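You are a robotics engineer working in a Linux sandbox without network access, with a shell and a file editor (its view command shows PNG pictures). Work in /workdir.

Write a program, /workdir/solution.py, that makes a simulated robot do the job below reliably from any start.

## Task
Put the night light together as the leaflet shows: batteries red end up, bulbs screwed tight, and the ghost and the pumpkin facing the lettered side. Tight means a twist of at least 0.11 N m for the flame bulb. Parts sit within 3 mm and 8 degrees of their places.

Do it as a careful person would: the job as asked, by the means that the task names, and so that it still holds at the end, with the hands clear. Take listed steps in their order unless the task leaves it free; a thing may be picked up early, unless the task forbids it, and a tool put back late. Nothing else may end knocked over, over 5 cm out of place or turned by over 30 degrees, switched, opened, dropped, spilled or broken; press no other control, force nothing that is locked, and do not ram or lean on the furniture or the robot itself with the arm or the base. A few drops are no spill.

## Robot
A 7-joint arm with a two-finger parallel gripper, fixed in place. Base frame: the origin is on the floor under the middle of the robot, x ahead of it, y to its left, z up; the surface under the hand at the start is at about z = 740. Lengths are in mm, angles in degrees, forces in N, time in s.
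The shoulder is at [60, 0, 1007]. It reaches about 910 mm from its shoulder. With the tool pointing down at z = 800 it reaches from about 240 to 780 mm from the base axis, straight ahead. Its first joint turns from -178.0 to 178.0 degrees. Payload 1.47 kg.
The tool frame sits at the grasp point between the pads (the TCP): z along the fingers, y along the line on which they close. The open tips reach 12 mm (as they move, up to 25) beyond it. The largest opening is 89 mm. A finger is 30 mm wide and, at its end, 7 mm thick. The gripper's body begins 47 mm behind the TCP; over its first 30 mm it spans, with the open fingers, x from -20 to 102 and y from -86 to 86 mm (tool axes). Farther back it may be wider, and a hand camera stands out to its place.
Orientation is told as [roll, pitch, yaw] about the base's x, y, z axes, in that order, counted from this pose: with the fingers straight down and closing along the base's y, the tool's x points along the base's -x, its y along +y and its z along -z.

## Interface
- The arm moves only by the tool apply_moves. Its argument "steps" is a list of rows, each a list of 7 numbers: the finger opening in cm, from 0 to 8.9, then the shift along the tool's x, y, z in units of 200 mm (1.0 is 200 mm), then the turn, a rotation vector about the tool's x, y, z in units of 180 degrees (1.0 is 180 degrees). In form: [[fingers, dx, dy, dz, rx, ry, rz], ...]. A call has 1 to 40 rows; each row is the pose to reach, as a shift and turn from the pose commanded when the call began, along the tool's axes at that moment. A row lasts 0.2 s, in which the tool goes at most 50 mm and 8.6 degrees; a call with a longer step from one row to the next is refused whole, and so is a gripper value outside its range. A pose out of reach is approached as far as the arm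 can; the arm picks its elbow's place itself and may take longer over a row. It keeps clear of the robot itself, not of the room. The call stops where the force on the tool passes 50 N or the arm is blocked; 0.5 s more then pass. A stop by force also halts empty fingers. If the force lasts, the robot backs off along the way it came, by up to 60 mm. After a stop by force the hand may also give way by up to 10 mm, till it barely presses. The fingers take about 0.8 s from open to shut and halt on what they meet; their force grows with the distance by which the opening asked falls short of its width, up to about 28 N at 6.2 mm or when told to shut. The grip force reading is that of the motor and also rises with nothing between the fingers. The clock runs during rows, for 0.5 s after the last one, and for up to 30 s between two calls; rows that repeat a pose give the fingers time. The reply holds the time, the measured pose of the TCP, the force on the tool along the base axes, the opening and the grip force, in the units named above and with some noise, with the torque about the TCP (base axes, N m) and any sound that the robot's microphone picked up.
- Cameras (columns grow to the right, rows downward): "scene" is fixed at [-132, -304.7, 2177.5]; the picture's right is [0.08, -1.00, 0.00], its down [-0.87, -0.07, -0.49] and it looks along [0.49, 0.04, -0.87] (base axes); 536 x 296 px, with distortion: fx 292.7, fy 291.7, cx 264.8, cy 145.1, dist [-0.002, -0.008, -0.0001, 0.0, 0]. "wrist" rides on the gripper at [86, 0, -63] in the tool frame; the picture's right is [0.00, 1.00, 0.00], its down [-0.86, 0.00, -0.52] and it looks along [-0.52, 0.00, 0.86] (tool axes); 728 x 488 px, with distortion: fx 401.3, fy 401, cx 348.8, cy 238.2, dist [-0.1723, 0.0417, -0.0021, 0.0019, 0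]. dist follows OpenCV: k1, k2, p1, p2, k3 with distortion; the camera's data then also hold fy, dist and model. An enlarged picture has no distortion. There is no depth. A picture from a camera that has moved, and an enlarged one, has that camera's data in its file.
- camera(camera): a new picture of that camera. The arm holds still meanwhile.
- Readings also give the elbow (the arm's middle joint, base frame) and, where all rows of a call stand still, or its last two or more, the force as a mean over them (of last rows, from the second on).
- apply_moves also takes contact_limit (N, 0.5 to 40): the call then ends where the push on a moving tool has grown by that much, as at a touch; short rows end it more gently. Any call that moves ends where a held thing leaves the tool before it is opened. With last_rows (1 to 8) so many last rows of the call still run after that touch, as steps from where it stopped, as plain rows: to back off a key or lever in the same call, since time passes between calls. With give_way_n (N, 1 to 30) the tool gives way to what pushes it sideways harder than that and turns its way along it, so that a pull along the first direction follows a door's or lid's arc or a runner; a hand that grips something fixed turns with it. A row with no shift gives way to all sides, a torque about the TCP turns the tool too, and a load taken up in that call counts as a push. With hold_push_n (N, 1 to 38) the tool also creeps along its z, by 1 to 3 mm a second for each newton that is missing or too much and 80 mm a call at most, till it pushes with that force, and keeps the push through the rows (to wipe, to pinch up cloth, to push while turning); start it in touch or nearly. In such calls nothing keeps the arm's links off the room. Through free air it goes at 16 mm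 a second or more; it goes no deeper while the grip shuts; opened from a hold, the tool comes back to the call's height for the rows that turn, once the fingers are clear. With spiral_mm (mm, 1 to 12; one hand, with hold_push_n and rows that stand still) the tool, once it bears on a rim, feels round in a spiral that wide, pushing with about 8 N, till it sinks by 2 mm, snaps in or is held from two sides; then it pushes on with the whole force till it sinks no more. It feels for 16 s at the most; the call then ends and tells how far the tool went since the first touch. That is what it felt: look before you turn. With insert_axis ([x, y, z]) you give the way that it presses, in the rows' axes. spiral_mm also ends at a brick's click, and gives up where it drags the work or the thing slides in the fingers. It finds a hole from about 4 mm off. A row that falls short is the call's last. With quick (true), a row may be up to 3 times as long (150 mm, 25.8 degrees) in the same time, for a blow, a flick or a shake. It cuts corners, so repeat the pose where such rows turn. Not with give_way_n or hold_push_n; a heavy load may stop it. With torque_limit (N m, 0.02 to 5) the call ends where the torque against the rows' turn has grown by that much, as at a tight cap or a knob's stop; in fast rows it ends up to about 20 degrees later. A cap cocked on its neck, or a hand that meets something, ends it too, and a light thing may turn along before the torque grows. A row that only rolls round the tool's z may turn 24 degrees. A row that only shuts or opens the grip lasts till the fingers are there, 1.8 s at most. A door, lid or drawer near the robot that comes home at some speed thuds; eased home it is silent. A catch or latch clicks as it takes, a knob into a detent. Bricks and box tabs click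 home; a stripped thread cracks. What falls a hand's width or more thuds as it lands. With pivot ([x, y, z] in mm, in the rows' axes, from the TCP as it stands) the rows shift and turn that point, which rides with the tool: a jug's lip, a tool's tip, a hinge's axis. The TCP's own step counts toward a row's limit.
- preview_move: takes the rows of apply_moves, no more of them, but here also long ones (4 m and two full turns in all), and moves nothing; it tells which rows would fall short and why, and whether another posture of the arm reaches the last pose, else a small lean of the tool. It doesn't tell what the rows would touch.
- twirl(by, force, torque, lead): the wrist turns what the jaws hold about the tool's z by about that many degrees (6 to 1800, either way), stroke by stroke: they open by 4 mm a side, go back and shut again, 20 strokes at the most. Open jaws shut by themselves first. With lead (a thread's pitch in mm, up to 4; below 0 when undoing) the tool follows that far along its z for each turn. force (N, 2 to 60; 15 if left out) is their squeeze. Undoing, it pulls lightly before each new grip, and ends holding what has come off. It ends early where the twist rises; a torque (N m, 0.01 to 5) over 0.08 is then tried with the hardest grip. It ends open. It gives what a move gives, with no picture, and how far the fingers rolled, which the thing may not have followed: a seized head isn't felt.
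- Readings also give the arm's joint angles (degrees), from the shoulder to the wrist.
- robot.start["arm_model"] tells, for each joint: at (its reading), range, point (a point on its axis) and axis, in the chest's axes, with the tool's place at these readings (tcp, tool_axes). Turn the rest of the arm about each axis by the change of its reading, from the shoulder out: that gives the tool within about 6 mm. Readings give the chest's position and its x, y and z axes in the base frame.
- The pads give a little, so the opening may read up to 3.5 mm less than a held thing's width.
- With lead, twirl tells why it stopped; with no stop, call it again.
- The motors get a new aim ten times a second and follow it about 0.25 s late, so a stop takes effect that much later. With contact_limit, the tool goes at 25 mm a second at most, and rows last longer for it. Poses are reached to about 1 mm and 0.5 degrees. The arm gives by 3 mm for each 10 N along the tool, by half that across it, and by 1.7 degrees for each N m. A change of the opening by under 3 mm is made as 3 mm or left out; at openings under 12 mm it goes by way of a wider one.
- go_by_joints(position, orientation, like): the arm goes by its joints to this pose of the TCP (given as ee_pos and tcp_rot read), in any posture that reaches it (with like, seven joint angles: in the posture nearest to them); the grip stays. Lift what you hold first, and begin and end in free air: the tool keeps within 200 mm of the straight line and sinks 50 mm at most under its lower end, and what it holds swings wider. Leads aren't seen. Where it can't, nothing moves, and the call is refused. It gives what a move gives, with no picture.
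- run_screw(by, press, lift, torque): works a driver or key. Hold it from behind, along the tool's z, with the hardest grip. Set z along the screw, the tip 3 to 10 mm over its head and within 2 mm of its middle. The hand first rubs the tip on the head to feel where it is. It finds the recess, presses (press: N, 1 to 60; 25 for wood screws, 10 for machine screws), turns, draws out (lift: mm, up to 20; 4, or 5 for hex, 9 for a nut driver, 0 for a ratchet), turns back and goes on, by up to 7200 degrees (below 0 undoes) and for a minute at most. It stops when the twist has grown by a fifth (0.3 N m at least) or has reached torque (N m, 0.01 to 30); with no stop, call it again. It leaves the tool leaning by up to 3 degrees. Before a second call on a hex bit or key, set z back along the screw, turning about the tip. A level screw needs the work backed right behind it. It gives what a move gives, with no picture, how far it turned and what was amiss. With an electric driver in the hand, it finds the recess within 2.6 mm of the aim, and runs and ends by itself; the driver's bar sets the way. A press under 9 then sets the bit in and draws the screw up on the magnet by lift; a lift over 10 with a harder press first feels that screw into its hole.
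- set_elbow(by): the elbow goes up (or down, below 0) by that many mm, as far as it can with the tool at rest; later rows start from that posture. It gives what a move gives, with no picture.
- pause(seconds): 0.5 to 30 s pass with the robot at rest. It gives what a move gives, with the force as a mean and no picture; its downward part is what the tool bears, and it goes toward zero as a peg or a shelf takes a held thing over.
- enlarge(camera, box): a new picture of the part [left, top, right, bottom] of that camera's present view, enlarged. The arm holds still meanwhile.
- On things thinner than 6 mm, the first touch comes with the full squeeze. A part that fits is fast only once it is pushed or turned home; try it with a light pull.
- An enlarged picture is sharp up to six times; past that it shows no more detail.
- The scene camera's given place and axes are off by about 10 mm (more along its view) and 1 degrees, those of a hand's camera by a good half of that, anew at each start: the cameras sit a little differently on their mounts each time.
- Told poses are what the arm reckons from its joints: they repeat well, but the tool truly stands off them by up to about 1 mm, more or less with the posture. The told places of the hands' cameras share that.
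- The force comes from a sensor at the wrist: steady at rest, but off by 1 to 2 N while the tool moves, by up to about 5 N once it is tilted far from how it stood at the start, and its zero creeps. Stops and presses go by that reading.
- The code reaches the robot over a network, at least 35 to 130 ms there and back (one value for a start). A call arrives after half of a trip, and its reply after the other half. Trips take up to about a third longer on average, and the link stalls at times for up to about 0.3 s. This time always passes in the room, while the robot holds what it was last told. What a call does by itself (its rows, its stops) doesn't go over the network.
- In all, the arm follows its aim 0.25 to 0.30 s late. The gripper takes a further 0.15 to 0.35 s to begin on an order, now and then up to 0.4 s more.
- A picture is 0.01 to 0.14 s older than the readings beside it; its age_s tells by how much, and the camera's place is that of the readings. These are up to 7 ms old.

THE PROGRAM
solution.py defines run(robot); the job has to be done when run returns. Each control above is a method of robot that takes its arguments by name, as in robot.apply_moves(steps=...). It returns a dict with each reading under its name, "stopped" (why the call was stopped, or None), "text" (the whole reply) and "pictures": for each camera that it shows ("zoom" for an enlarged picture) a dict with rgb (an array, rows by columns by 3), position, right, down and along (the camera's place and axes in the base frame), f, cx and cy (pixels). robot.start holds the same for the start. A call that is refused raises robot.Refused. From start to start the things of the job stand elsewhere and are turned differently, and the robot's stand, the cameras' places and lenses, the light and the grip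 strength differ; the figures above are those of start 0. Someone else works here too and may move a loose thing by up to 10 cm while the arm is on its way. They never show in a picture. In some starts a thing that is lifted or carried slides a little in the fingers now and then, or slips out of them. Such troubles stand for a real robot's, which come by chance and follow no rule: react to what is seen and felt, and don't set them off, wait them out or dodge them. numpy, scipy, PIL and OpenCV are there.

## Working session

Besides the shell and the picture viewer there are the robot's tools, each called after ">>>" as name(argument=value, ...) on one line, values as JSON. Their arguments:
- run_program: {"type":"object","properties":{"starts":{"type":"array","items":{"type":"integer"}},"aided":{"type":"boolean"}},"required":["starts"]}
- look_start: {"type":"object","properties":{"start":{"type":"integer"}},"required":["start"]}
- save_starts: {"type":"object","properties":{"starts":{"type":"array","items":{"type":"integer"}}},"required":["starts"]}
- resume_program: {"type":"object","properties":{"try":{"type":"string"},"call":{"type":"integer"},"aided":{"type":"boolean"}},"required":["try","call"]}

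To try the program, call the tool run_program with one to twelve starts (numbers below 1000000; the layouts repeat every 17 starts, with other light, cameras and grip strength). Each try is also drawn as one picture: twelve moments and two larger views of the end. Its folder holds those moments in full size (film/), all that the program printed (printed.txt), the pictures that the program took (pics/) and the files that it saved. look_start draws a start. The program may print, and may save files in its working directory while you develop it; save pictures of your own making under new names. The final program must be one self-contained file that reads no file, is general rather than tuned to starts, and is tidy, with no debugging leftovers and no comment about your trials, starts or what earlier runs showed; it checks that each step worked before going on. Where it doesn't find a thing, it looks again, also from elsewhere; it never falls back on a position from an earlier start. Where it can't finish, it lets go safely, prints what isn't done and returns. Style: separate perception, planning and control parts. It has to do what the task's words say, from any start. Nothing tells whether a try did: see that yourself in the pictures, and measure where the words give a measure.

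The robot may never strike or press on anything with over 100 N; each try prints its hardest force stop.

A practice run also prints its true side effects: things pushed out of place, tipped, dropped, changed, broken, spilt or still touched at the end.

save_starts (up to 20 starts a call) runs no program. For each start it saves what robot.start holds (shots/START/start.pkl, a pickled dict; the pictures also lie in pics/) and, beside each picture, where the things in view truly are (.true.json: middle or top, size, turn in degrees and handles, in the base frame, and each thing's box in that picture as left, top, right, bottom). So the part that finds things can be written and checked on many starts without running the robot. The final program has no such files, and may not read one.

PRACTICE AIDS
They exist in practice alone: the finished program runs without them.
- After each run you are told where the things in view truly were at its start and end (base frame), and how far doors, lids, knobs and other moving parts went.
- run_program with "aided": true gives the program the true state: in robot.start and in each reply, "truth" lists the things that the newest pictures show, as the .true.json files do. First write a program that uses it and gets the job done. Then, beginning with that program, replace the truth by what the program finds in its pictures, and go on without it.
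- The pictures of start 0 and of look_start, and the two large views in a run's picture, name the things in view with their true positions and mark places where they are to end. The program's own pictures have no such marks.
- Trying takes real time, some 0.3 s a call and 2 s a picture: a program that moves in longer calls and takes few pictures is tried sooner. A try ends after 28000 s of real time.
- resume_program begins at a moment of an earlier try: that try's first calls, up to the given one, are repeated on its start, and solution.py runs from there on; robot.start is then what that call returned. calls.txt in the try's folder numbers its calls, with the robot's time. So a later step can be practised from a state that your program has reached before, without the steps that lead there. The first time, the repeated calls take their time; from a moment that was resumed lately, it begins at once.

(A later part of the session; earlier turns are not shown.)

```bash
cd /workdir; ls; wc -l src/*.py; ls dev; cat src/a_geom.py src/b_models.py
```

```text
__pycache__
dev
pics
runs
shots
solution.py
src
start0
  205 src/a_geom.py
  207 src/b_models.py
  240 src/c_view.py
   48 src/d1_mat.py
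  379 src/d2_find.py
   42 src/e_calib.py
   66 src/f_kin.py
  145 src/g_plan.py
  215 src/h_grasp.py
  110 src/k_hand.py
 1657 total
ba.py
base.py
data.py
e1.py
e2.py
e3.py
e4.py
e5.py
e5lib.py
e6.py
e7.py
e8.py
fit0.py
fit1.py
fit2.py
mk.sh
mont.py
t_find.py
t_plan.py
tools.py
xlib.py
"""Assembles the night light: drip collars, batteries, flame bulbs, shades.

Parts: geometry and models, perception, planning, control, the job.
Lengths are in mm and angles in degrees, in the robot's base frame.
"""
from functools import cache, cached_property
from itertools import product
from typing import NamedTuple

import cv2
import numpy as np
from scipy.ndimage import gaussian_filter1d, map_coordinates
from scipy.optimize import least_squares
from scipy.spatial.transform import Rotation

# =============================================================================
# Geometry and models
# =============================================================================

EX, EY, UP = np.eye(3)
TOOL_DOWN = np.diag([-1.0, 1.0, -1.0])

DESK_Z = 740.0
MAT_Z = 746.0
MAT_HALF = np.array([430.0, 160.0])


def unit(v):
    v = np.asarray(v, float)
    return v / np.maximum(np.linalg.norm(v, axis=-1, keepdims=True), 1e-12)


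def turn(axis, degrees):
    return Rotation.from_rotvec(unit(axis) * degrees, degrees=True).as_matrix()


def turn_vector(R):
    return Rotation.from_matrix(R).as_rotvec(degrees=True)


def angle_between(a, b):
    return np.degrees(np.arccos(np.clip(np.sum(unit(a) * unit(b), axis=-1), -1, 1)))


def heading(v):
    return np.degrees(np.arctan2(v[1], v[0]))


def level(degrees):
    return np.array([np.cos(np.radians(degrees)), np.sin(np.radians(degrees)), 0.0])


def wrap(degrees):
    return (degrees + 180.0) % 360.0 - 180.0


def swing(a, b):
    """The least rotation that takes direction a to direction b."""
    axis = np.cross(a, b)
    if np.linalg.norm(axis) < 1e-9:
        axis = np.cross(a, EY if abs(a[1]) < 0.9 else EX)
    return turn(axis, angle_between(a, b))


def box_distance(points, low, high):
    q = np.maximum(np.asarray(low) - points, points - np.asarray(high))
    return np.linalg.norm(np.maximum(q, 0), axis=-1) + np.minimum(q.max(axis=-1), 0)


def grid_points(xs, ys, zs):
    return np.stack(np.meshgrid(xs, ys, zs, indexing="ij"), -1).reshape(-1, 3)


def _ring(angles):
    return np.stack([np.cos(angles), np.sin(angles), np.zeros(len(angles))], 1)


class Pose:
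    """A place p and an orientation R."""

    def __init__(self, p=(0, 0, 0), R=None):
        self.p = np.array(p, float)
        self.R = np.eye(3) if R is None else np.array(R, float)

    def __matmul__(self, other):
        return Pose(self.p + self.R @ other.p, self.R @ other.R)

    def __call__(self, points):
        return np.asarray(points, float) @ self.R.T + self.p

    def local(self, points):
        return (np.asarray(points, float) - self.p) @ self.R

    def inverse(self):
        return Pose(-self.R.T @ self.p, self.R.T)

    def shifted(self, by):
        return Pose(self.p + by, self.R)

    def turned(self, R, about):
        return Pose(about + R @ (self.p - about), R @ self.R)

    @property
    def axis(self):
        return self.R[:, 2]


class Shape:
    """A solid of revolution about z.

    The profile runs counter-clockwise through (radius, height, paint, rim): the paint
    is that of the band up to the next corner; a rim shows as a line from any side.
    """

    CELL, MARGIN = 0.25, 6.0

    def __init__(self, *profile):
        self.corners = np.array([row[:2] for row in profile], float)
        self.paints = [row[2] for row in profile]
        self.rims = [len(row) > 3 for row in profile]
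        self.bands = np.roll(self.corners, -1, axis=0) - self.corners
        self.normals = unit(self.bands[:, ::-1] * [1, -1])
        self.radius = self.corners[:, 0].max()
        self.low, self.height = self.corners[:, 1].min(), self.corners[:, 1].max()
        self.middle = np.array([0, 0, (self.low + self.height) / 2])
        self.reach = np.hypot(self.corners[:, 0], self.corners[:, 1] - self.middle[2]).max()
        self.cloud = self.surface(4.0)[0]

    def rest_height(self, tilt):
        """The height of the middle over a surface on which the shape lies at this tilt."""
        down = [np.sin(np.radians(tilt)), -np.cos(np.radians(tilt))]
        return ((self.corners - [0, self.middle[2]]) @ down).max()

    def side_radius(self, heights):
        rising = [i for i, band in enumerate(self.bands) if band[1] > 0 and self.paints[i]]
        side = self.corners[rising[0]:rising[-1] + 2]
        return np.interp(heights, side[:, 1], side[:, 0])

    @cached_property
    def _field(self):
        r = np.arange(0, self.radius + self.MARGIN, self.CELL)
        h = np.arange(self.low - self.MARGIN, self.height + self.MARGIN, self.CELL)
        grid = np.stack(np.meshgrid(r, h, indexing="ij"), -1)
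        nearest = np.full(grid.shape[:2], np.inf)
        inside = np.zeros(grid.shape[:2], bool)
        for corner, band in zip(self.corners, self.bands):
            if corner[0] == 0 and band[0] == 0:
                continue
            d = grid - corner
            t = np.clip(d @ band / (band @ band), 0, 1)
            nearest = np.minimum(nearest, np.linalg.norm(d - t[..., None] * band, axis=-1))
            if band[1]:
                t = (d[..., 1] + 1e-6) / band[1]
                inside ^= (t >= 0) & (t < 1) & (d[..., 0] < t * band[0])
        return np.where(inside, -nearest, nearest)

    def distance(self, points):
        """Signed distance of points (in the shape's frame) from the surface."""
        at = np.stack([np.hypot(points[..., 0], points[..., 1]),
                       points[..., 2] - self.low + self.MARGIN]) / self.CELL
        top = np.reshape(self._field.shape, (2,) + (1,) * (at.ndim - 1)) - 1
        kept = np.clip(at, 0, top)
        near = map_coordinates(self._field, kept, order=1, mode="nearest")
        beyond = np.linalg.norm(at - kept, axis=0) * self.CELL
        return np.where(beyond > 0, np.hypot(near + 0.7 * beyond, 0.7 * beyond), near)

    def surface(self, spacing):
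        """Points spread over the surface, with their normals and paints."""
        points, normals, paints = [], [], []
        for corner, band, normal, paint in zip(self.corners, self.bands, self.normals,
                                               self.paints):
            count = max(1, round(np.linalg.norm(band) / spacing))
            for t in (np.arange(count) + 0.5) / count if paint else ():
                r, h = corner + t * band
                n = max(3, round(2 * np.pi * r / spacing))
                ring = _ring((np.arange(n) + t) * 2 * np.pi / n)
                points.append(r * ring + h * UP)
                normals.append(normal[0] * ring + normal[1] * UP)
                paints += [paint] * n
        return np.vstack(points), np.vstack(normals), np.array(paints)

    def outline(self, eye, spacing):
        """Points and tangents of the rims and contours for an eye in the shape's frame."""
        points, tangents = [], []
        for i, ((r, h), band, normal) in enumerate(zip(self.corners, self.bands, self.normals)):
            if r > 0 and (self.paints[i] or self.paints[i - 1]):
                n = max(8, round(2 * np.pi * r / spacing))
                ring = _ring(np.arange(n) * 2 * np.pi / n)
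                sight = np.stack([ring @ eye - r, np.full(n, eye[2] - h)], 1)
                keep = self.rims[i] | ((sight @ normal > 0) != (sight @ self.normals[i - 1] > 0))
                points.append(r * ring[keep] + h * UP)
                tangents.append(np.cross(UP, ring[keep]))
            if not self.paints[i] or normal[0] < 0.05:
                continue
            cosine = (r - normal[1] * (eye[2] - h) / normal[0]) / max(np.hypot(*eye[:2]), 1e-6)
            if abs(cosine) < 1:
                n = max(1, round(np.linalg.norm(band) / spacing))
                along = (r, h) + ((np.arange(n) + 0.5) / n)[:, None] * band
                sides = np.arctan2(eye[1], eye[0]) + np.arccos(cosine) * np.array([-1, 1])
                for out in _ring(sides):
                    points.append(along[:, :1] * out + along[:, 1:] * UP)
                    tangents.append(np.tile(unit(band[0] * out + band[1] * UP), (n, 1)))
        return np.vstack(points), np.vstack(tangents)


RIM = True
SHAPES = {
    "collar": Shape((11.74, 0, "gold", RIM), (22, 0, "gold"), (26.95, 3.7, "gold"),
                    (26.95, 4.1, "gold"), (22, 1.5, "gold"), (16.45, 1.5, "gold"),
                    (16.45, 16.6, "gold"), (15.5, 17.4, "gold"), (11.74, 17.4, "gold", RIM)),
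    "battery": Shape((0, 0, "white"), (6.3, 0, "white"), (6.97, 0.7, "blue", RIM),
                     (6.97, 38.5, "red", RIM), (6.97, 47.9, "white", RIM), (6.5, 48.7, "white"),
                     (2.5, 48.7, None), (2.5, 50, None), (0, 50, None)),
    "bulb": Shape((0, 20, None), (12.6, 20, None), (12.6, 0, "white", RIM),
                  (15.15, 0, "white", RIM), (15.47, 2, "white"), (15.47, 21.2, "white"),
                  (14.7, 23.8, "white"), (8.5, 23.8, "white"), (8.5, 34, "white", RIM),
                  (6.1, 34, "gold"), (7.95, 40.9, "gold"), (6.65, 48, "gold"),
                  (0.8, 59.7, "gold"), (0, 59.7, None)),
    "ghost": Shape((0, 40, None), (10, 40, None), (10, 0, "white", RIM), (23.3, 0, "white"),
                   (22.3, 20.2, "white"), (20.9, 38.4, "white"), (17.2, 49.6, "white"),
                   (11.25, 55.8, "white"), (5.7, 58.4, "white"), (0, 59, None)),
    "pumpkin": Shape((0, 40, None), (10, 40, None), (10, 0, "orange", RIM), (18, 0, "orange"),
                     (24.7, 8.5, "orange"), (26.9, 20.4, "orange"), (25.2, 33.7, "orange"),
                     (22.1, 39.7, "orange"), (12, 46, "orange"), (3.8, 46, "green"),
                     (2.9, 55.6, "green"), (0, 55.6, None)),
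    "corn": Shape((0, 40, None), (10, 40, None), (10, 0, "gold", RIM), (23.5, 0, "gold"),
                  (24, 14.8, "orange", RIM), (20.4, 29.2, "orange"), (16, 41.3, "white", RIM),
                  (10.7, 53, "white"), (4, 60.2, "white"), (0, 60.2, None)),
    "cup": Shape((0, 0, None), (14, 0, "wood", RIM), (14, 16, "wood", RIM),
                 (7.7, 16, None, RIM), (7.7, 1, None), (0, 1, None)),
}


class Kind(NamedTuple):
    count: int
    paint: str  # the paint by which it is spotted
    rests: tuple  # the tilts at which it comes to rest
    width: float = 0.0  # between the pads
    band: tuple = ()  # lowest, best and highest height at which the pads hold it
    heights: tuple = ()  # of its foot over the tube's top: entering, engaged, let go, seated


KINDS = {
    "collar": Kind(3, "gold", (0, 180), 33, (3, 12, 17), (0, -20, -61.8, -61.8)),
    "battery": Kind(3, "blue", (0, 90, 180), 14, (2, 42, 48), (0, -18, -44, -44)),
    "bulb": Kind(3, "white", (0, 90, 110), 31, (2, 13, 21), (6, -3.5, -6, -12)),
    "ghost": Kind(1, "white", (0, 94), 46, (10, 19, 28), (48, 18.5, 11.8, 11.8)),
    "pumpkin": Kind(1, "orange", (0, 90, 150), 53, (12, 19, 27), (48, 18.5, 11.8, 11.8)),
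    "corn": Kind(1, "orange", (0, 105), 48, (4, 11, 18), (48, 18.5, 11.8, 11.8)),
    "cup": Kind(3, "wood", (0,)),
}

# The dark marks on one half of each face, as polygons of (degrees from the middle, height).
_OVAL = _ring(np.radians(np.arange(0, 360, 20)))[:, :2]
FACES = {
    "ghost": [(19.7, 31.7) + _OVAL * (9.8, 5.7), (0, 17.3) + _OVAL * (11, 5.9)],
    "pumpkin": [np.array([(8, 27), (36, 27), (19.5, 37.6)]),
                np.array([(0, 22.3), (15.5, 18.9), (38.5, 22.2), (19, 9.8), (0, 12.4)])],
}

TUBE = Shape((0, -61.8, None), (11.2, -61.8, "white", RIM), (11.2, -2.0, "white"),
             (10.1, 0, "white"), (8.6, 0, None, RIM), (8.6, -46, None), (0, -46, None))
POST = Shape((0, -30, None), (14, -30, "dark"), (19.5, -20, "dark"), (16, 0, "dark"), (0, 0, None))
STAND_HALF, STAND_THICKNESS = np.array([125.0, 45.0]), 20.0
# In the stand's frame the lettered side is -y; the tubes run from left to right as seen from it.
TUBE_TOPS = np.array([[-80, 0, 102.0], [0, 0, 127.0], [80, 0, 102.0]])
BATS = np.array([[-40, -27, STAND_THICKNESS], [40, -27, STAND_THICKNESS]])
STAND_BODY = [(TUBE, Pose(top)) for top in TUBE_TOPS]

# The leaflet's frame lies in the middle of its foot, with y away from the reader.
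LEAFLET_HALF_WIDTH, LEAFLET_TOP = 210.0, np.array([0.0, 140.0, 265.0])


def tip_depth(opening):
    """How far the finger tips stand beyond the TCP at this opening."""
    return np.sqrt(55.0 ** 2 - (opening / 2 - 9.0) ** 2) - 30.0


def finger_boxes(opening):
    """The fingers as boxes (low and high corner) in the tool frame."""
    tip, inner = tip_depth(opening), opening / 2
    boxes = []
    for half_width, thick, start, end in ((15, 7, 0, 45), (12, 13, 11, 45), (17, 24, 40, 60)):
        for y in ((inner, inner + thick), (-inner - thick, -inner)):
            boxes.append(((-half_width, y[0], tip - end), (half_width, y[1], tip - start)))
    return boxes


def hand_boxes(opening):
    """Fingers, links, palm, body, camera, its bar and the box behind, grown by safety margins."""
    inner, wide = max(opening / 2, 12), max(opening / 2 + 42, 62)
    links = max(tip_depth(opening) - 57, -40)
    rest = [((-20, inner, -95), (20, wide, links)), ((-20, -wide, -95), (20, -inner, links)),
            ((-20, -wide, -95), (20, wide, -45)), ((-38, -54, -250), (38, 54, -75)),
            ((68, -16, -88), (103, 16, -46)), ((30, -10, -125), (85, 10, -62)),
            ((-70, -20, -135), (-30, 20, -77))]
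    boxes = np.array(finger_boxes(opening) + rest, float)
    margins = np.array([0, 0, 0.5, 0.5, 1, 1, 1, 1, 1, 5, 4, 4, 6])[:, None]
    return boxes[:, 0] - margins, boxes[:, 1] + margins


class Thing:
    """A part, or a cup of the mat. A face looks along -y of the pose."""

    def __init__(self, kind, pose):
        self.kind, self.shape, self.pose = kind, SHAPES[kind], pose
        self.tube = None  # the tube that it was put on
        self.held = None  # its pose in the tool's frame, while the hand holds it
        self.face_known = kind not in FACES
        self.tight = kind != "bulb"
        self.checked = False

    @property
    def middle(self):
        return self.pose(self.shape.middle)

    @property
    def tilt(self):
        return angle_between(self.pose.axis, UP)

    @property
    def body(self):
        return [(self.shape, Pose())]

    @property
    def cloud(self):
        return self.pose(self.shape.cloud)


class World:
    """What is known of the desk."""

    def __init__(self):
        self.mat = self.stand = self.leaflet = None
        self.things = []

    @property
    def load(self):
        return next((thing for thing in self.things if thing.held is not None), None)

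    def loose(self, kind=None):
        return [thing for thing in self.things
                if thing.tube is None and thing.held is None and kind in (None, thing.kind)]

    def on_tube(self, tube, kind=None):
        return [thing for thing in self.things if thing.tube == tube and kind in (None, thing.kind)]

    def perched(self, thing):
        """Whether a thing sits well above the desk, as on a tube."""
        return (thing.cloud[:, 2] - self.support(thing.cloud)).min() > 12

    def tube_top(self, tube):
        return self.stand @ Pose(TUBE_TOPS[tube])

    def missing(self, kind):
        return KINDS[kind].count - sum(thing.kind == kind for thing in self.things)

    def move_stand(self, pose):
        """Gives the stand a new pose; what sits on it goes along."""
        for thing in self.things:
            if thing.tube is not None:
                thing.pose = pose @ self.stand.inverse() @ thing.pose
        self.stand = pose

    def near_mat(self, points, margin):
        return np.all(np.abs(self.mat.local(points)[..., :2]) < MAT_HALF + margin, axis=-1)

    def support(self, points, slack=0.0):
        """The height of the desk, the mat or the stand's plate under these points."""
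        if self.mat is None:
            return np.full(np.shape(points)[:-1], MAT_Z)
        height = np.where(self.near_mat(points, slack), MAT_Z, DESK_Z)
        if self.stand is not None:
            on_plate = plate_distance(self.stand.local(points)) < slack
            height = np.where(on_plate, MAT_Z + STAND_THICKNESS, height)
        return height

    def solids(self, without=()):
        solids = [(thing.shape, thing.pose) for thing in self.things
                  if thing not in without and thing.held is None]
        if self.stand is not None:
            solids += [(TUBE, self.stand @ Pose(top)) for top in TUBE_TOPS]
            solids += [(POST, self.stand @ Pose(top + TUBE.low * UP)) for top in TUBE_TOPS]
        return solids

    def obstacles(self, without=()):
        """Points on everything that stands on the desk."""
        clouds = [np.zeros((0, 3))]
        clouds += [pose(shape.cloud) for shape, pose in self.solids(without)]
        if self.stand is not None:
            clouds.append(self.stand(plate_points(4.0)))
        if self.leaflet is not None:
            clouds.append(self.leaflet(leaflet_points(10.0, margin=5.0)))
        return np.vstack(clouds)


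def plate_distance(points):
    """The level distance of points (in the stand's frame) from the rounded plate."""
    return box_distance(points[..., :2], 25 - STAND_HALF, STAND_HALF - 25) - 25


def plate_points(spacing):
    xs, ys = (np.linspace(-half, half, round(2 * half / spacing) + 1) for half in STAND_HALF)
    points = grid_points(xs, ys, [STAND_THICKNESS])
    return points[plate_distance(points) < 0.1]


def leaflet_points(spacing, margin=0.0):
    half, length = LEAFLET_HALF_WIDTH + margin, np.linalg.norm(LEAFLET_TOP) + margin
    sheet = grid_points(np.linspace(-half, half, round(2 * half / spacing) + 1),
                        np.linspace(0, length, round(length / spacing) + 1), [0])
    return sheet[:, :1] * EX + sheet[:, 1:2] * unit(LEAFLET_TOP) - margin * EY
```

```bash
cd /workdir; cat src/c_view.py src/d1_mat.py src/e_calib.py src/f_kin.py
```

```text
# =============================================================================
# Perception
# =============================================================================

# Mean and spread of log(red / green), log(green / blue) and log(brightness) for each paint,
# with the white balance that gives the mat its own colour.
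MAT_COLOUR = np.array([140.0, 155.0, 128.0])
PAINTS = {
    "mat": ((-0.10, 0.17, 5.0), (0.022, 0.025, 0.35)),
    "wood": ((0.22, 0.37, 4.9), (0.04, 0.06, 0.35)),
    "white": ((0.05, 0.14, 5.25), (0.035, 0.05, 0.3)),
    "gold": ((0.27, 0.92, 4.4), (0.10, 0.23, 0.55)),
    "orange": ((0.58, 0.92, 4.65), (0.07, 0.22, 0.3)),
    "blue": ((-0.16, -0.28, 4.1), (0.12, 0.12, 0.35)),
    "red": ((0.75, 0.13, 4.45), (0.2, 0.13, 0.3)),
    "green": ((-0.05, 0.62, 4.15), (0.1, 0.13, 0.3)),
    "dark": ((0.03, 0.02, 3.9), (0.05, 0.06, 0.4)),
}
LAYERS = list(PAINTS) + ["print"]


def paint_layers(rgb, balance):
    """For each pixel, how likely it shows each paint; 'print' is all but mat and wood."""
    r, g, b = np.log(cv2.GaussianBlur(rgb * balance.astype(np.float32), (0, 0), 0.7) + 15).T
    colour = [(r - g).T, (g - b).T, ((r + g + b) / 3).T]
    likely = [(1 + sum(((c - m) / s) ** 2 for c, m, s in zip(colour, mean, spread)) / 5) ** -4
              / float(np.prod(spread)) for mean, spread in PAINTS.values()]
    total = sum(likely) + 1.0
    layers = [each / total for each in likely]
    return np.stack(layers + [1 - layers[0] - layers[1]])


class Calibration:
    """How the wrist camera truly sits on its mount, and how it renders colours."""

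    def __init__(self):
        self.mount_error = Pose()
        self.balance = np.ones(3)


class View:
    """A picture of the wrist camera."""

    def __init__(self, picture, tool, opening, calibration):
        self.rgb = np.ascontiguousarray(picture["rgb"])
        self.size = np.array(self.rgb.shape[1::-1])
        self.f = np.array([picture["f"], picture.get("fy", picture["f"])])
        self.centre = np.array([picture["cx"], picture["cy"]])
        self.dist = np.array(picture.get("dist", np.zeros(5)), float)
        axes = np.array([picture["right"], picture["down"], picture["along"]]).T
        self.told = Pose(picture["position"], Rotation.from_matrix(axes).as_matrix())
        self.tool, self.opening, self.calibration = tool, opening, calibration

    @property
    def camera(self):
        return self.told @ self.calibration.mount_error

    @property
    def eye(self):
        return self.camera.p

    def project(self, points):
        q = self.camera.local(points)
        depth = np.maximum(q[..., 2], 1e-3)
        x, y = np.clip(q[..., 0] / depth, -1.6, 1.6), np.clip(q[..., 1] / depth, -1.6, 1.6)
        k1, k2, p1, p2 = self.dist[:4]
        r2 = x * x + y * y
        radial = 1 + k1 * r2 + k2 * r2 * r2
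        return np.stack([x * radial + 2 * p1 * x * y + p2 * (r2 + 2 * x * x),
                         y * radial + 2 * p2 * x * y + p1 * (r2 + 2 * y * y)],
                        -1) * self.f + self.centre

    def directions(self, pixels):
        """Unit rays through these pixels, in the camera's frame."""
        K = np.array([[self.f[0], 0, self.centre[0]], [0, self.f[1], self.centre[1]], [0, 0, 1]])
        flat = cv2.undistortPointsIter(np.asarray(pixels, float).reshape(-1, 1, 2), K, self.dist,
                                       None, None, (cv2.TERM_CRITERIA_COUNT, 20, 0))[:, 0]
        return unit(np.c_[flat, np.ones(len(flat))])

    def on_level(self, pixels, z):
        """Where the rays through these pixels meet the height z."""
        rays = self.directions(pixels) @ self.camera.R.T
        return self.eye + rays * ((z - self.eye[2]) / np.minimum(rays[:, 2], -1e-3))[:, None]

    def framed(self, pixels, border=2):
        return np.all((pixels >= border) & (pixels <= self.size - 1 - border), axis=-1)

    def behind_fingers(self, points, margin=1.0):
        eye = self.tool.local(self.eye)
        rays = self.tool.local(points) - eye
        rays = np.where(np.abs(rays) < 1e-9, 1e-9, rays)
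        hidden = np.zeros(rays.shape[:-1], bool)
        for low, high in finger_boxes(self.opening):
            t1 = (np.array(low) - margin - eye) / rays
            t2 = (np.array(high) + margin - eye) / rays
            enter, leave = np.minimum(t1, t2).max(-1), np.maximum(t1, t2).min(-1)
            hidden |= (enter < leave) & (enter < 1) & (leave > 0)
        return hidden

    def sees(self, points, solids=(), margin=1.0):
        """Which points lie in the picture, hidden neither by the fingers nor by these solids."""
        seen = self.framed(self.project(points)) & ~self.behind_fingers(points, margin)
        rays = unit(self.eye - points)
        for shape, pose in solids:
            to_middle = pose(shape.middle) - points
            along = np.sum(to_middle * rays, axis=1)
            near = seen & (along > -shape.reach) & (
                np.sum(to_middle ** 2, axis=1) - along ** 2 < shape.reach ** 2)
            if near.any():
                first = np.maximum(along[near] - shape.reach, 0.5)[:, None]
                t = first + (along[near, None] + shape.reach - first) * np.linspace(0, 1, 50) ** 1.3
                march = points[near, None] + t[..., None] * rays[near, None]
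                seen[near] = shape.distance(pose.local(march)).min(axis=1) > -0.12
        return seen

    def silhouette(self, clouds, margin):
        """A mask of the pixels that these convex clouds cover, grown by a margin in mm."""
        mask = np.zeros(self.rgb.shape[:2], np.uint8)
        for cloud in clouds:
            q = self.camera.local(cloud)
            shown = (q[:, 2] > 5) & (np.abs(q[:, :2]).max(axis=1) < 1.6 * q[:, 2])
            if shown.sum() > 2:
                hull = cv2.convexHull(self.project(cloud[shown]).round().astype(np.int32))
                cv2.fillConvexPoly(mask, hull, 1)
                width = 2 * margin * self.f[0] / np.median(q[shown, 2])
                cv2.polylines(mask, [hull], True, 1, int(np.clip(width, 1, 200)))
        return mask > 0

    @cached_property
    def finger_mask(self):
        corners = grid_points(*[np.linspace(0, 1, 4)] * 3)
        return self.silhouette([self.tool(low + corners * np.subtract(high, low))
                                for low, high in finger_boxes(self.opening)], 1.0)

    @cached_property
    def contrast(self):
        """Brightness and two colour differences."""
        mix = np.array([[0.33, 0.33, 0.33], [1.2, -1.2, 0], [0.5, 0.5, -1.0]], np.float32)
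        return cv2.GaussianBlur(self.rgb.astype(np.float32) @ mix.T, (0, 0), 0.8)

    @cached_property
    def paints(self):
        return paint_layers(self.rgb, self.calibration.balance)

    def paint(self, *names):
        return sum(self.paints[LAYERS.index(name)] for name in names)


def sample(image, pixels):
    at = pixels.astype(np.float32)
    return cv2.remap(image, at[..., 0], at[..., 1], cv2.INTER_LINEAR,
                     borderMode=cv2.BORDER_REPLICATE)


class Edges:
    """The outline of a body in one view, with the picture's edges found across it."""

    def __init__(self, view, body, pose, others, span):
        solids = [(shape, pose @ place) for shape, place in body]
        pixel = np.linalg.norm(solids[0][1].p - view.eye) / view.f[0]
        points, tangents = [], []
        for shape, place in solids:
            p, t = shape.outline(place.local(view.eye), max(1.0, 2 * pixel))
            points.append(place(p))
            tangents.append(t @ place.R.T)
        points, tangents = np.vstack(points), np.vstack(tangents)
        across = np.cross(unit(points - view.eye), tangents)
        keep = np.linalg.norm(across, axis=1) > 0.15
        keep[keep] = view.sees(points[keep], solids + list(others))
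        self.pixel, self.eye = pixel, view.eye
        self.start, self.across = points[keep], unit(across[keep])
        self.points = pose.local(self.start)
        self.offsets = self.strength = np.zeros((0, 1))
        if keep.any():
            paints = {paint for shape, _ in body for paint in shape.paints if paint in PAINTS}
            self._search(view, tangents[keep], span, view.paint(*paints))

    def _search(self, view, tangents, span, own_paint):
        step = max(0.7 * self.pixel, span / 40)
        offsets = np.arange(-np.ceil(span / step) - 2, np.ceil(span / step) + 3) * step
        line = self.start[:, None] + offsets[:, None] * self.across[:, None]
        side = max(0.3, self.pixel) * tangents[:, None]
        colour = sum(sample(view.contrast, view.project(line + k * side)) for k in (-1, 0, 1)) / 3
        slope = np.linalg.norm(colour[:, 2:] - colour[:, :-2], axis=2)
        before, here, after = slope[:, :-2], slope[:, 1:-1], slope[:, 2:]
        peak = (here >= before) & (here > after) & (here > 4.0)
        peak &= view.framed(view.project(line[:, 2:-2]))
        shift = 0.5 * (before - after) / np.minimum(before - 2 * here + after, -1e-6)
        self.offsets = offsets[2:-2] + step * np.clip(shift, -0.5, 0.5)
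        aside = 2.5 * step * self.across[:, None]
        own = np.maximum(*(sample(own_paint, view.project(line[:, 2:-2] + k * aside))
                           for k in (-1, 1)))
        self.strength = np.where(peak, here / (here + 25.0) * np.minimum(0.15 + 1.2 * own, 1), 0.0)

    def match(self, pose, spread):
        """Each outline point's gap to its likeliest edge, and how much that counts."""
        moved = np.sum((pose(self.points) - self.start) * self.across, axis=1)
        gaps = self.offsets - moved[:, None]
        weight = self.strength / (1 + (gaps / max(spread, 0.7 * self.pixel)) ** 2) ** 2
        rows, best = np.arange(len(gaps)), weight.argmax(axis=1)
        return gaps[rows, best], weight[rows, best]


def fit_outline(views, body, pose, prior, others=(), spans=(4.0, 2.0, 1.0)):
    """Moves a body, a list of (shape, place), until its outline lies on the views' edges.

    prior(pose) gives misfits, in standard deviations, with what else is known.
    Returns the pose and the share of the outline that found an edge.
    """
    middle = np.mean([place(shape.middle) for shape, place in body], axis=0)
    round_body = all(np.hypot(*place.p[:2]) < 5 for _, place in body)

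    def nudged(base, d):
        return base.turned(Rotation.from_rotvec(d[3:]).as_matrix(), base(middle)).shifted(d[:3])

    for span in spans:
        edges = [Edges(view, body, pose, others, 1.3 * span) for view in views]
        edges = [e for e in edges if len(e.points)]
        if not edges:
            return pose, 0.0
        for spread in span * np.array([1, 0.8, 0.6, 0.45, 0.35, 0.28, 0.25]):
            misfit = prior(pose)
            J = np.stack([(prior(nudged(pose, d)) - misfit) / 1e-4 for d in 1e-4 * np.eye(6)], 1)
            H = J.T @ J + np.diag([0.05, 0.05, 0.05, 30, 30, 30])
            H[3:, 3:] += 1e9 * round_body * np.outer(pose.axis, pose.axis)
            g = -J.T @ misfit
            for e in edges:
                gaps, weight = e.match(pose, spread)
                J = np.c_[e.across, np.cross(pose(e.points) - pose(middle), e.across)]
                weight = weight / (0.25 ** 2 + e.pixel ** 2 + 0.2 * spread ** 2)
                H += J.T @ (J * weight[:, None])
                g += J.T @ (weight * gaps)
            pose = nudged(pose, np.linalg.solve(H, g))
    found = []
    for e in edges:
        gaps, weight = e.match(pose, 0.4)
        found.append((np.abs(gaps) < max(0.45, e.pixel)) & (weight > 0.05))
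    return pose, float(np.concatenate(found).mean())


PLAN_CELL = 3.0
PLAN_POINTS = grid_points(np.arange(-500, 1150, PLAN_CELL), np.arange(-1050, 1050, PLAN_CELL), [0])
PLAN_POINTS = PLAN_POINTS.reshape(550, 700, 3)


def greenish(rgb):
    r, g, b = np.moveaxis(rgb.astype(np.float32), -1, 0)
    return (g > 1.02 * r) & (2 * g - r - b > 0.17 * g) & (g > 45)


def plan_votes(views, masks, z):
    """For each cell of a floor plan at height z: how many views see it, how many in the mask."""
    points = PLAN_POINTS + z * UP
    seen, marked = np.zeros((2,) + points.shape[:2])
    for view, mask in zip(views, masks):
        pixels = view.project(points)
        visible = view.framed(pixels)
        visible[visible] = ~view.behind_fingers(points[visible], margin=6.0)
        seen += visible
        marked += visible & (sample(mask.astype(np.float32), pixels) > 0.5)
    return seen, marked


def largest_patch(mask):
    count, labels, stats, _ = cv2.connectedComponentsWithStats(mask.astype(np.uint8))
    return labels == 1 + stats[1:, cv2.CC_STAT_AREA].argmax() if count > 1 else mask


def find_mat(views):
    """The pose of the part of the mat that is seen (y away from the robot), and if that is all."""
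    seen, green = plan_votes(views, [greenish(cv2.blur(v.rgb, (5, 5))) for v in views], MAT_Z)
    mask = cv2.morphologyEx((green > 0.45 * seen).astype(np.uint8), cv2.MORPH_OPEN, np.ones((5, 5)))
    points = PLAN_POINTS[largest_patch(cv2.dilate(mask, np.ones((9, 9))) > 0) & (mask > 0)]
    if len(points) < 500:
        return None, False
    middle, size, angle = cv2.minAreaRect(points[:, :2].astype(np.float32))
    angle += 90 * (size[0] < size[1])
    angle += 180 * (level(angle + 90)[:2] @ middle < 0)
    whole = np.all(np.abs(np.sort(size)[::-1] - 2 * MAT_HALF) < 30)
    return Pose([*middle, MAT_Z], turn(UP, angle)), bool(whole)


def white_balance(views):
    """The gains that give the mat its own colour."""
    colour = np.median(np.vstack([v.rgb[greenish(cv2.blur(v.rgb, (5, 5)))] for v in views]), axis=0)
    return MAT_COLOUR / MAT_COLOUR[1] * colour[1] / colour


def matched_rays(views):
    """For each pair of views, the rays (in their cameras' frames) to features seen in both."""
    sift, matcher, features = cv2.SIFT_create(900, contrastThreshold=0.015), cv2.BFMatcher(), []
    for view in views:
        keys, looks = sift.detectAndCompute(cv2.cvtColor(view.rgb, cv2.COLOR_RGB2GRAY), None)
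        if len(keys) > 20:
            rays = view.directions(np.array([key.pt for key in keys]) - 0.25)
            free = ~view.behind_fingers(view.camera(400 * rays), margin=4.0)
            features.append((view, rays[free], looks[free]))
    for i, (a, rays_a, looks_a) in enumerate(features):
        for b, rays_b, looks_b in features[:i]:
            pairs = [(m.queryIdx, m.trainIdx) for m, n in matcher.knnMatch(looks_a, looks_b, k=2)
                     if m.distance < 0.7 * n.distance]
            if len(pairs) > 10 and np.linalg.norm(a.eye - b.eye) > 20:
                yield a, b, rays_a[[m for m, _ in pairs]], rays_b[[n for _, n in pairs]]


def calibrate(views):
    """The camera's true pose in its told frame: the one at which matched rays meet."""
    pairs = list(matched_rays(views))

    def mount(x):
        return Pose(x[:3], Rotation.from_rotvec(x[3:], degrees=True).as_matrix())

    def pixel_gaps(x):
        error, gaps = mount(x), [np.zeros(0)]
        for a, b, rays_a, rays_b in pairs:
            first, second = a.told @ error, b.told @ error
            base, rays_b = unit(second.p - first.p), rays_b @ second.R.T
            normal_a, normal_b = np.cross(base, rays_a @ first.R.T), np.cross(base, rays_b)
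            gaps.append(a.f[0] * np.sum(normal_a * rays_b, axis=1)
                        / np.sqrt(np.sum(normal_a ** 2 + normal_b ** 2, axis=1)))
        return np.concatenate(gaps)

    x = np.zeros(6)
    for scale in (4.0, 1.5, 0.5):
        keep = np.abs(pixel_gaps(x)) < 6 * scale
        x = least_squares(lambda x: np.r_[pixel_gaps(x)[keep], x / [10, 10, 10, 1, 1, 1]], x,
                          loss="cauchy", f_scale=scale, x_scale="jac").x
    return mount(x)


# =============================================================================
# Planning
# =============================================================================

class ArmModel:
    """Kinematics of the arm, for many poses at once."""

    def __init__(self, start):
        model, chest = start["arm_model"], np.array(start["chest position"])
        self.home = np.array(model["at"], float)
        self.limits = np.array(model["range"], float)
        self.points = np.array(model["point"]) + chest
        self.axes = unit(model["axis"])
        self.tool = Pose(np.array(model["tcp"]) + chest,
                         Rotation.from_matrix(np.array(model["tool_axes"]).T).as_matrix())
        self.shoulder = self.points[0]

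    def forward(self, Q):
        """Tool places and orientations, and each joint's point and axis."""
        R, t = np.tile(np.eye(3), (len(Q), 1, 1)), np.zeros((len(Q), 3))
        points, axes = [], []
        for point, axis, angle in zip(self.points, self.axes, np.radians(Q - self.home).T):
            points.append(R @ point + t)
            axes.append(R @ axis)
            K = np.cross(np.eye(3), axis)
            R = R @ (np.eye(3) + np.sin(angle)[:, None, None] * K
                     + (1 - np.cos(angle))[:, None, None] * (K @ K))
            t = points[-1] - R @ point
        return R @ self.tool.p + t, R @ self.tool.R, np.stack(points, 1), np.stack(axes, 1)

    def solve(self, poses, free_roll=False):
        """Elbow-up joint angles for these poses, and how much each strains the arm.

        The strain is infinite where the pose is out of reach; with free_roll the last
        joint's range is left aside.
        """
        p, R = np.array([x.p for x in poses]), np.array([x.R for x in poses])
        out = p - 247 * R[:, :, 2] - self.shoulder
        Q = np.tile([0.0, 10, 0, 100, 0, 60, 0], (len(p), 1))
        Q[:, 0] = np.degrees(np.arctan2(out[:, 1], out[:, 0]))
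        spin = np.swapaxes(self.forward(Q)[1], 1, 2) @ R
        Q[:, 6] = np.degrees(np.arctan2(spin[:, 1, 0] - spin[:, 0, 1],
                                        spin[:, 0, 0] + spin[:, 1, 1]))
        low, high = self.limits[:, 0] + 6, self.limits[:, 1] - 6
        low[3], low[6], high[6] = 30, -720, 720
        for i in range(45):
            tip, frame, points, axes = self.forward(Q)
            error = np.c_[p - tip, 200 * Rotation.from_matrix(
                R @ np.swapaxes(frame, 1, 2)).as_rotvec()]
            J = np.concatenate([np.cross(axes, tip[:, None] - points), 200 * axes], 2)
            inverse = J @ np.linalg.inv(np.swapaxes(J, 1, 2) @ J + 100 * np.eye(6))
            relax = -np.radians(Q) * [0, 0, 0.4, 0, 0.1, 0, 0] * (i < 33)
            wanted = error - np.einsum("nji,nj->ni", J, relax)
            step = np.degrees(relax + np.einsum("nij,nj->ni", inverse, wanted))
            step *= 15 / np.maximum(np.abs(step).max(axis=1, keepdims=True), 15)
            Q = np.clip(Q + step, low, high)
        Q[:, 6] = wrap(Q[:, 6])
        strain = (np.maximum(48 - Q[:, 3], 0) / 12 + np.maximum(Q[:, 3] - 150, 0) / 12
                  + np.maximum(np.abs(Q[:, 6]) - 140, 0) / 20
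                  + np.maximum(np.abs(Q[:, 4]) - 45, 0) / 30 + np.maximum(12 - Q[:, 5], 0) / 40)
        missed = np.linalg.norm(error, axis=1) > 1
        if not free_roll:
            missed |= np.abs(Q[:, 6]) > self.limits[6, 1] - 10
        return Q, np.where(missed, np.inf, strain)
```

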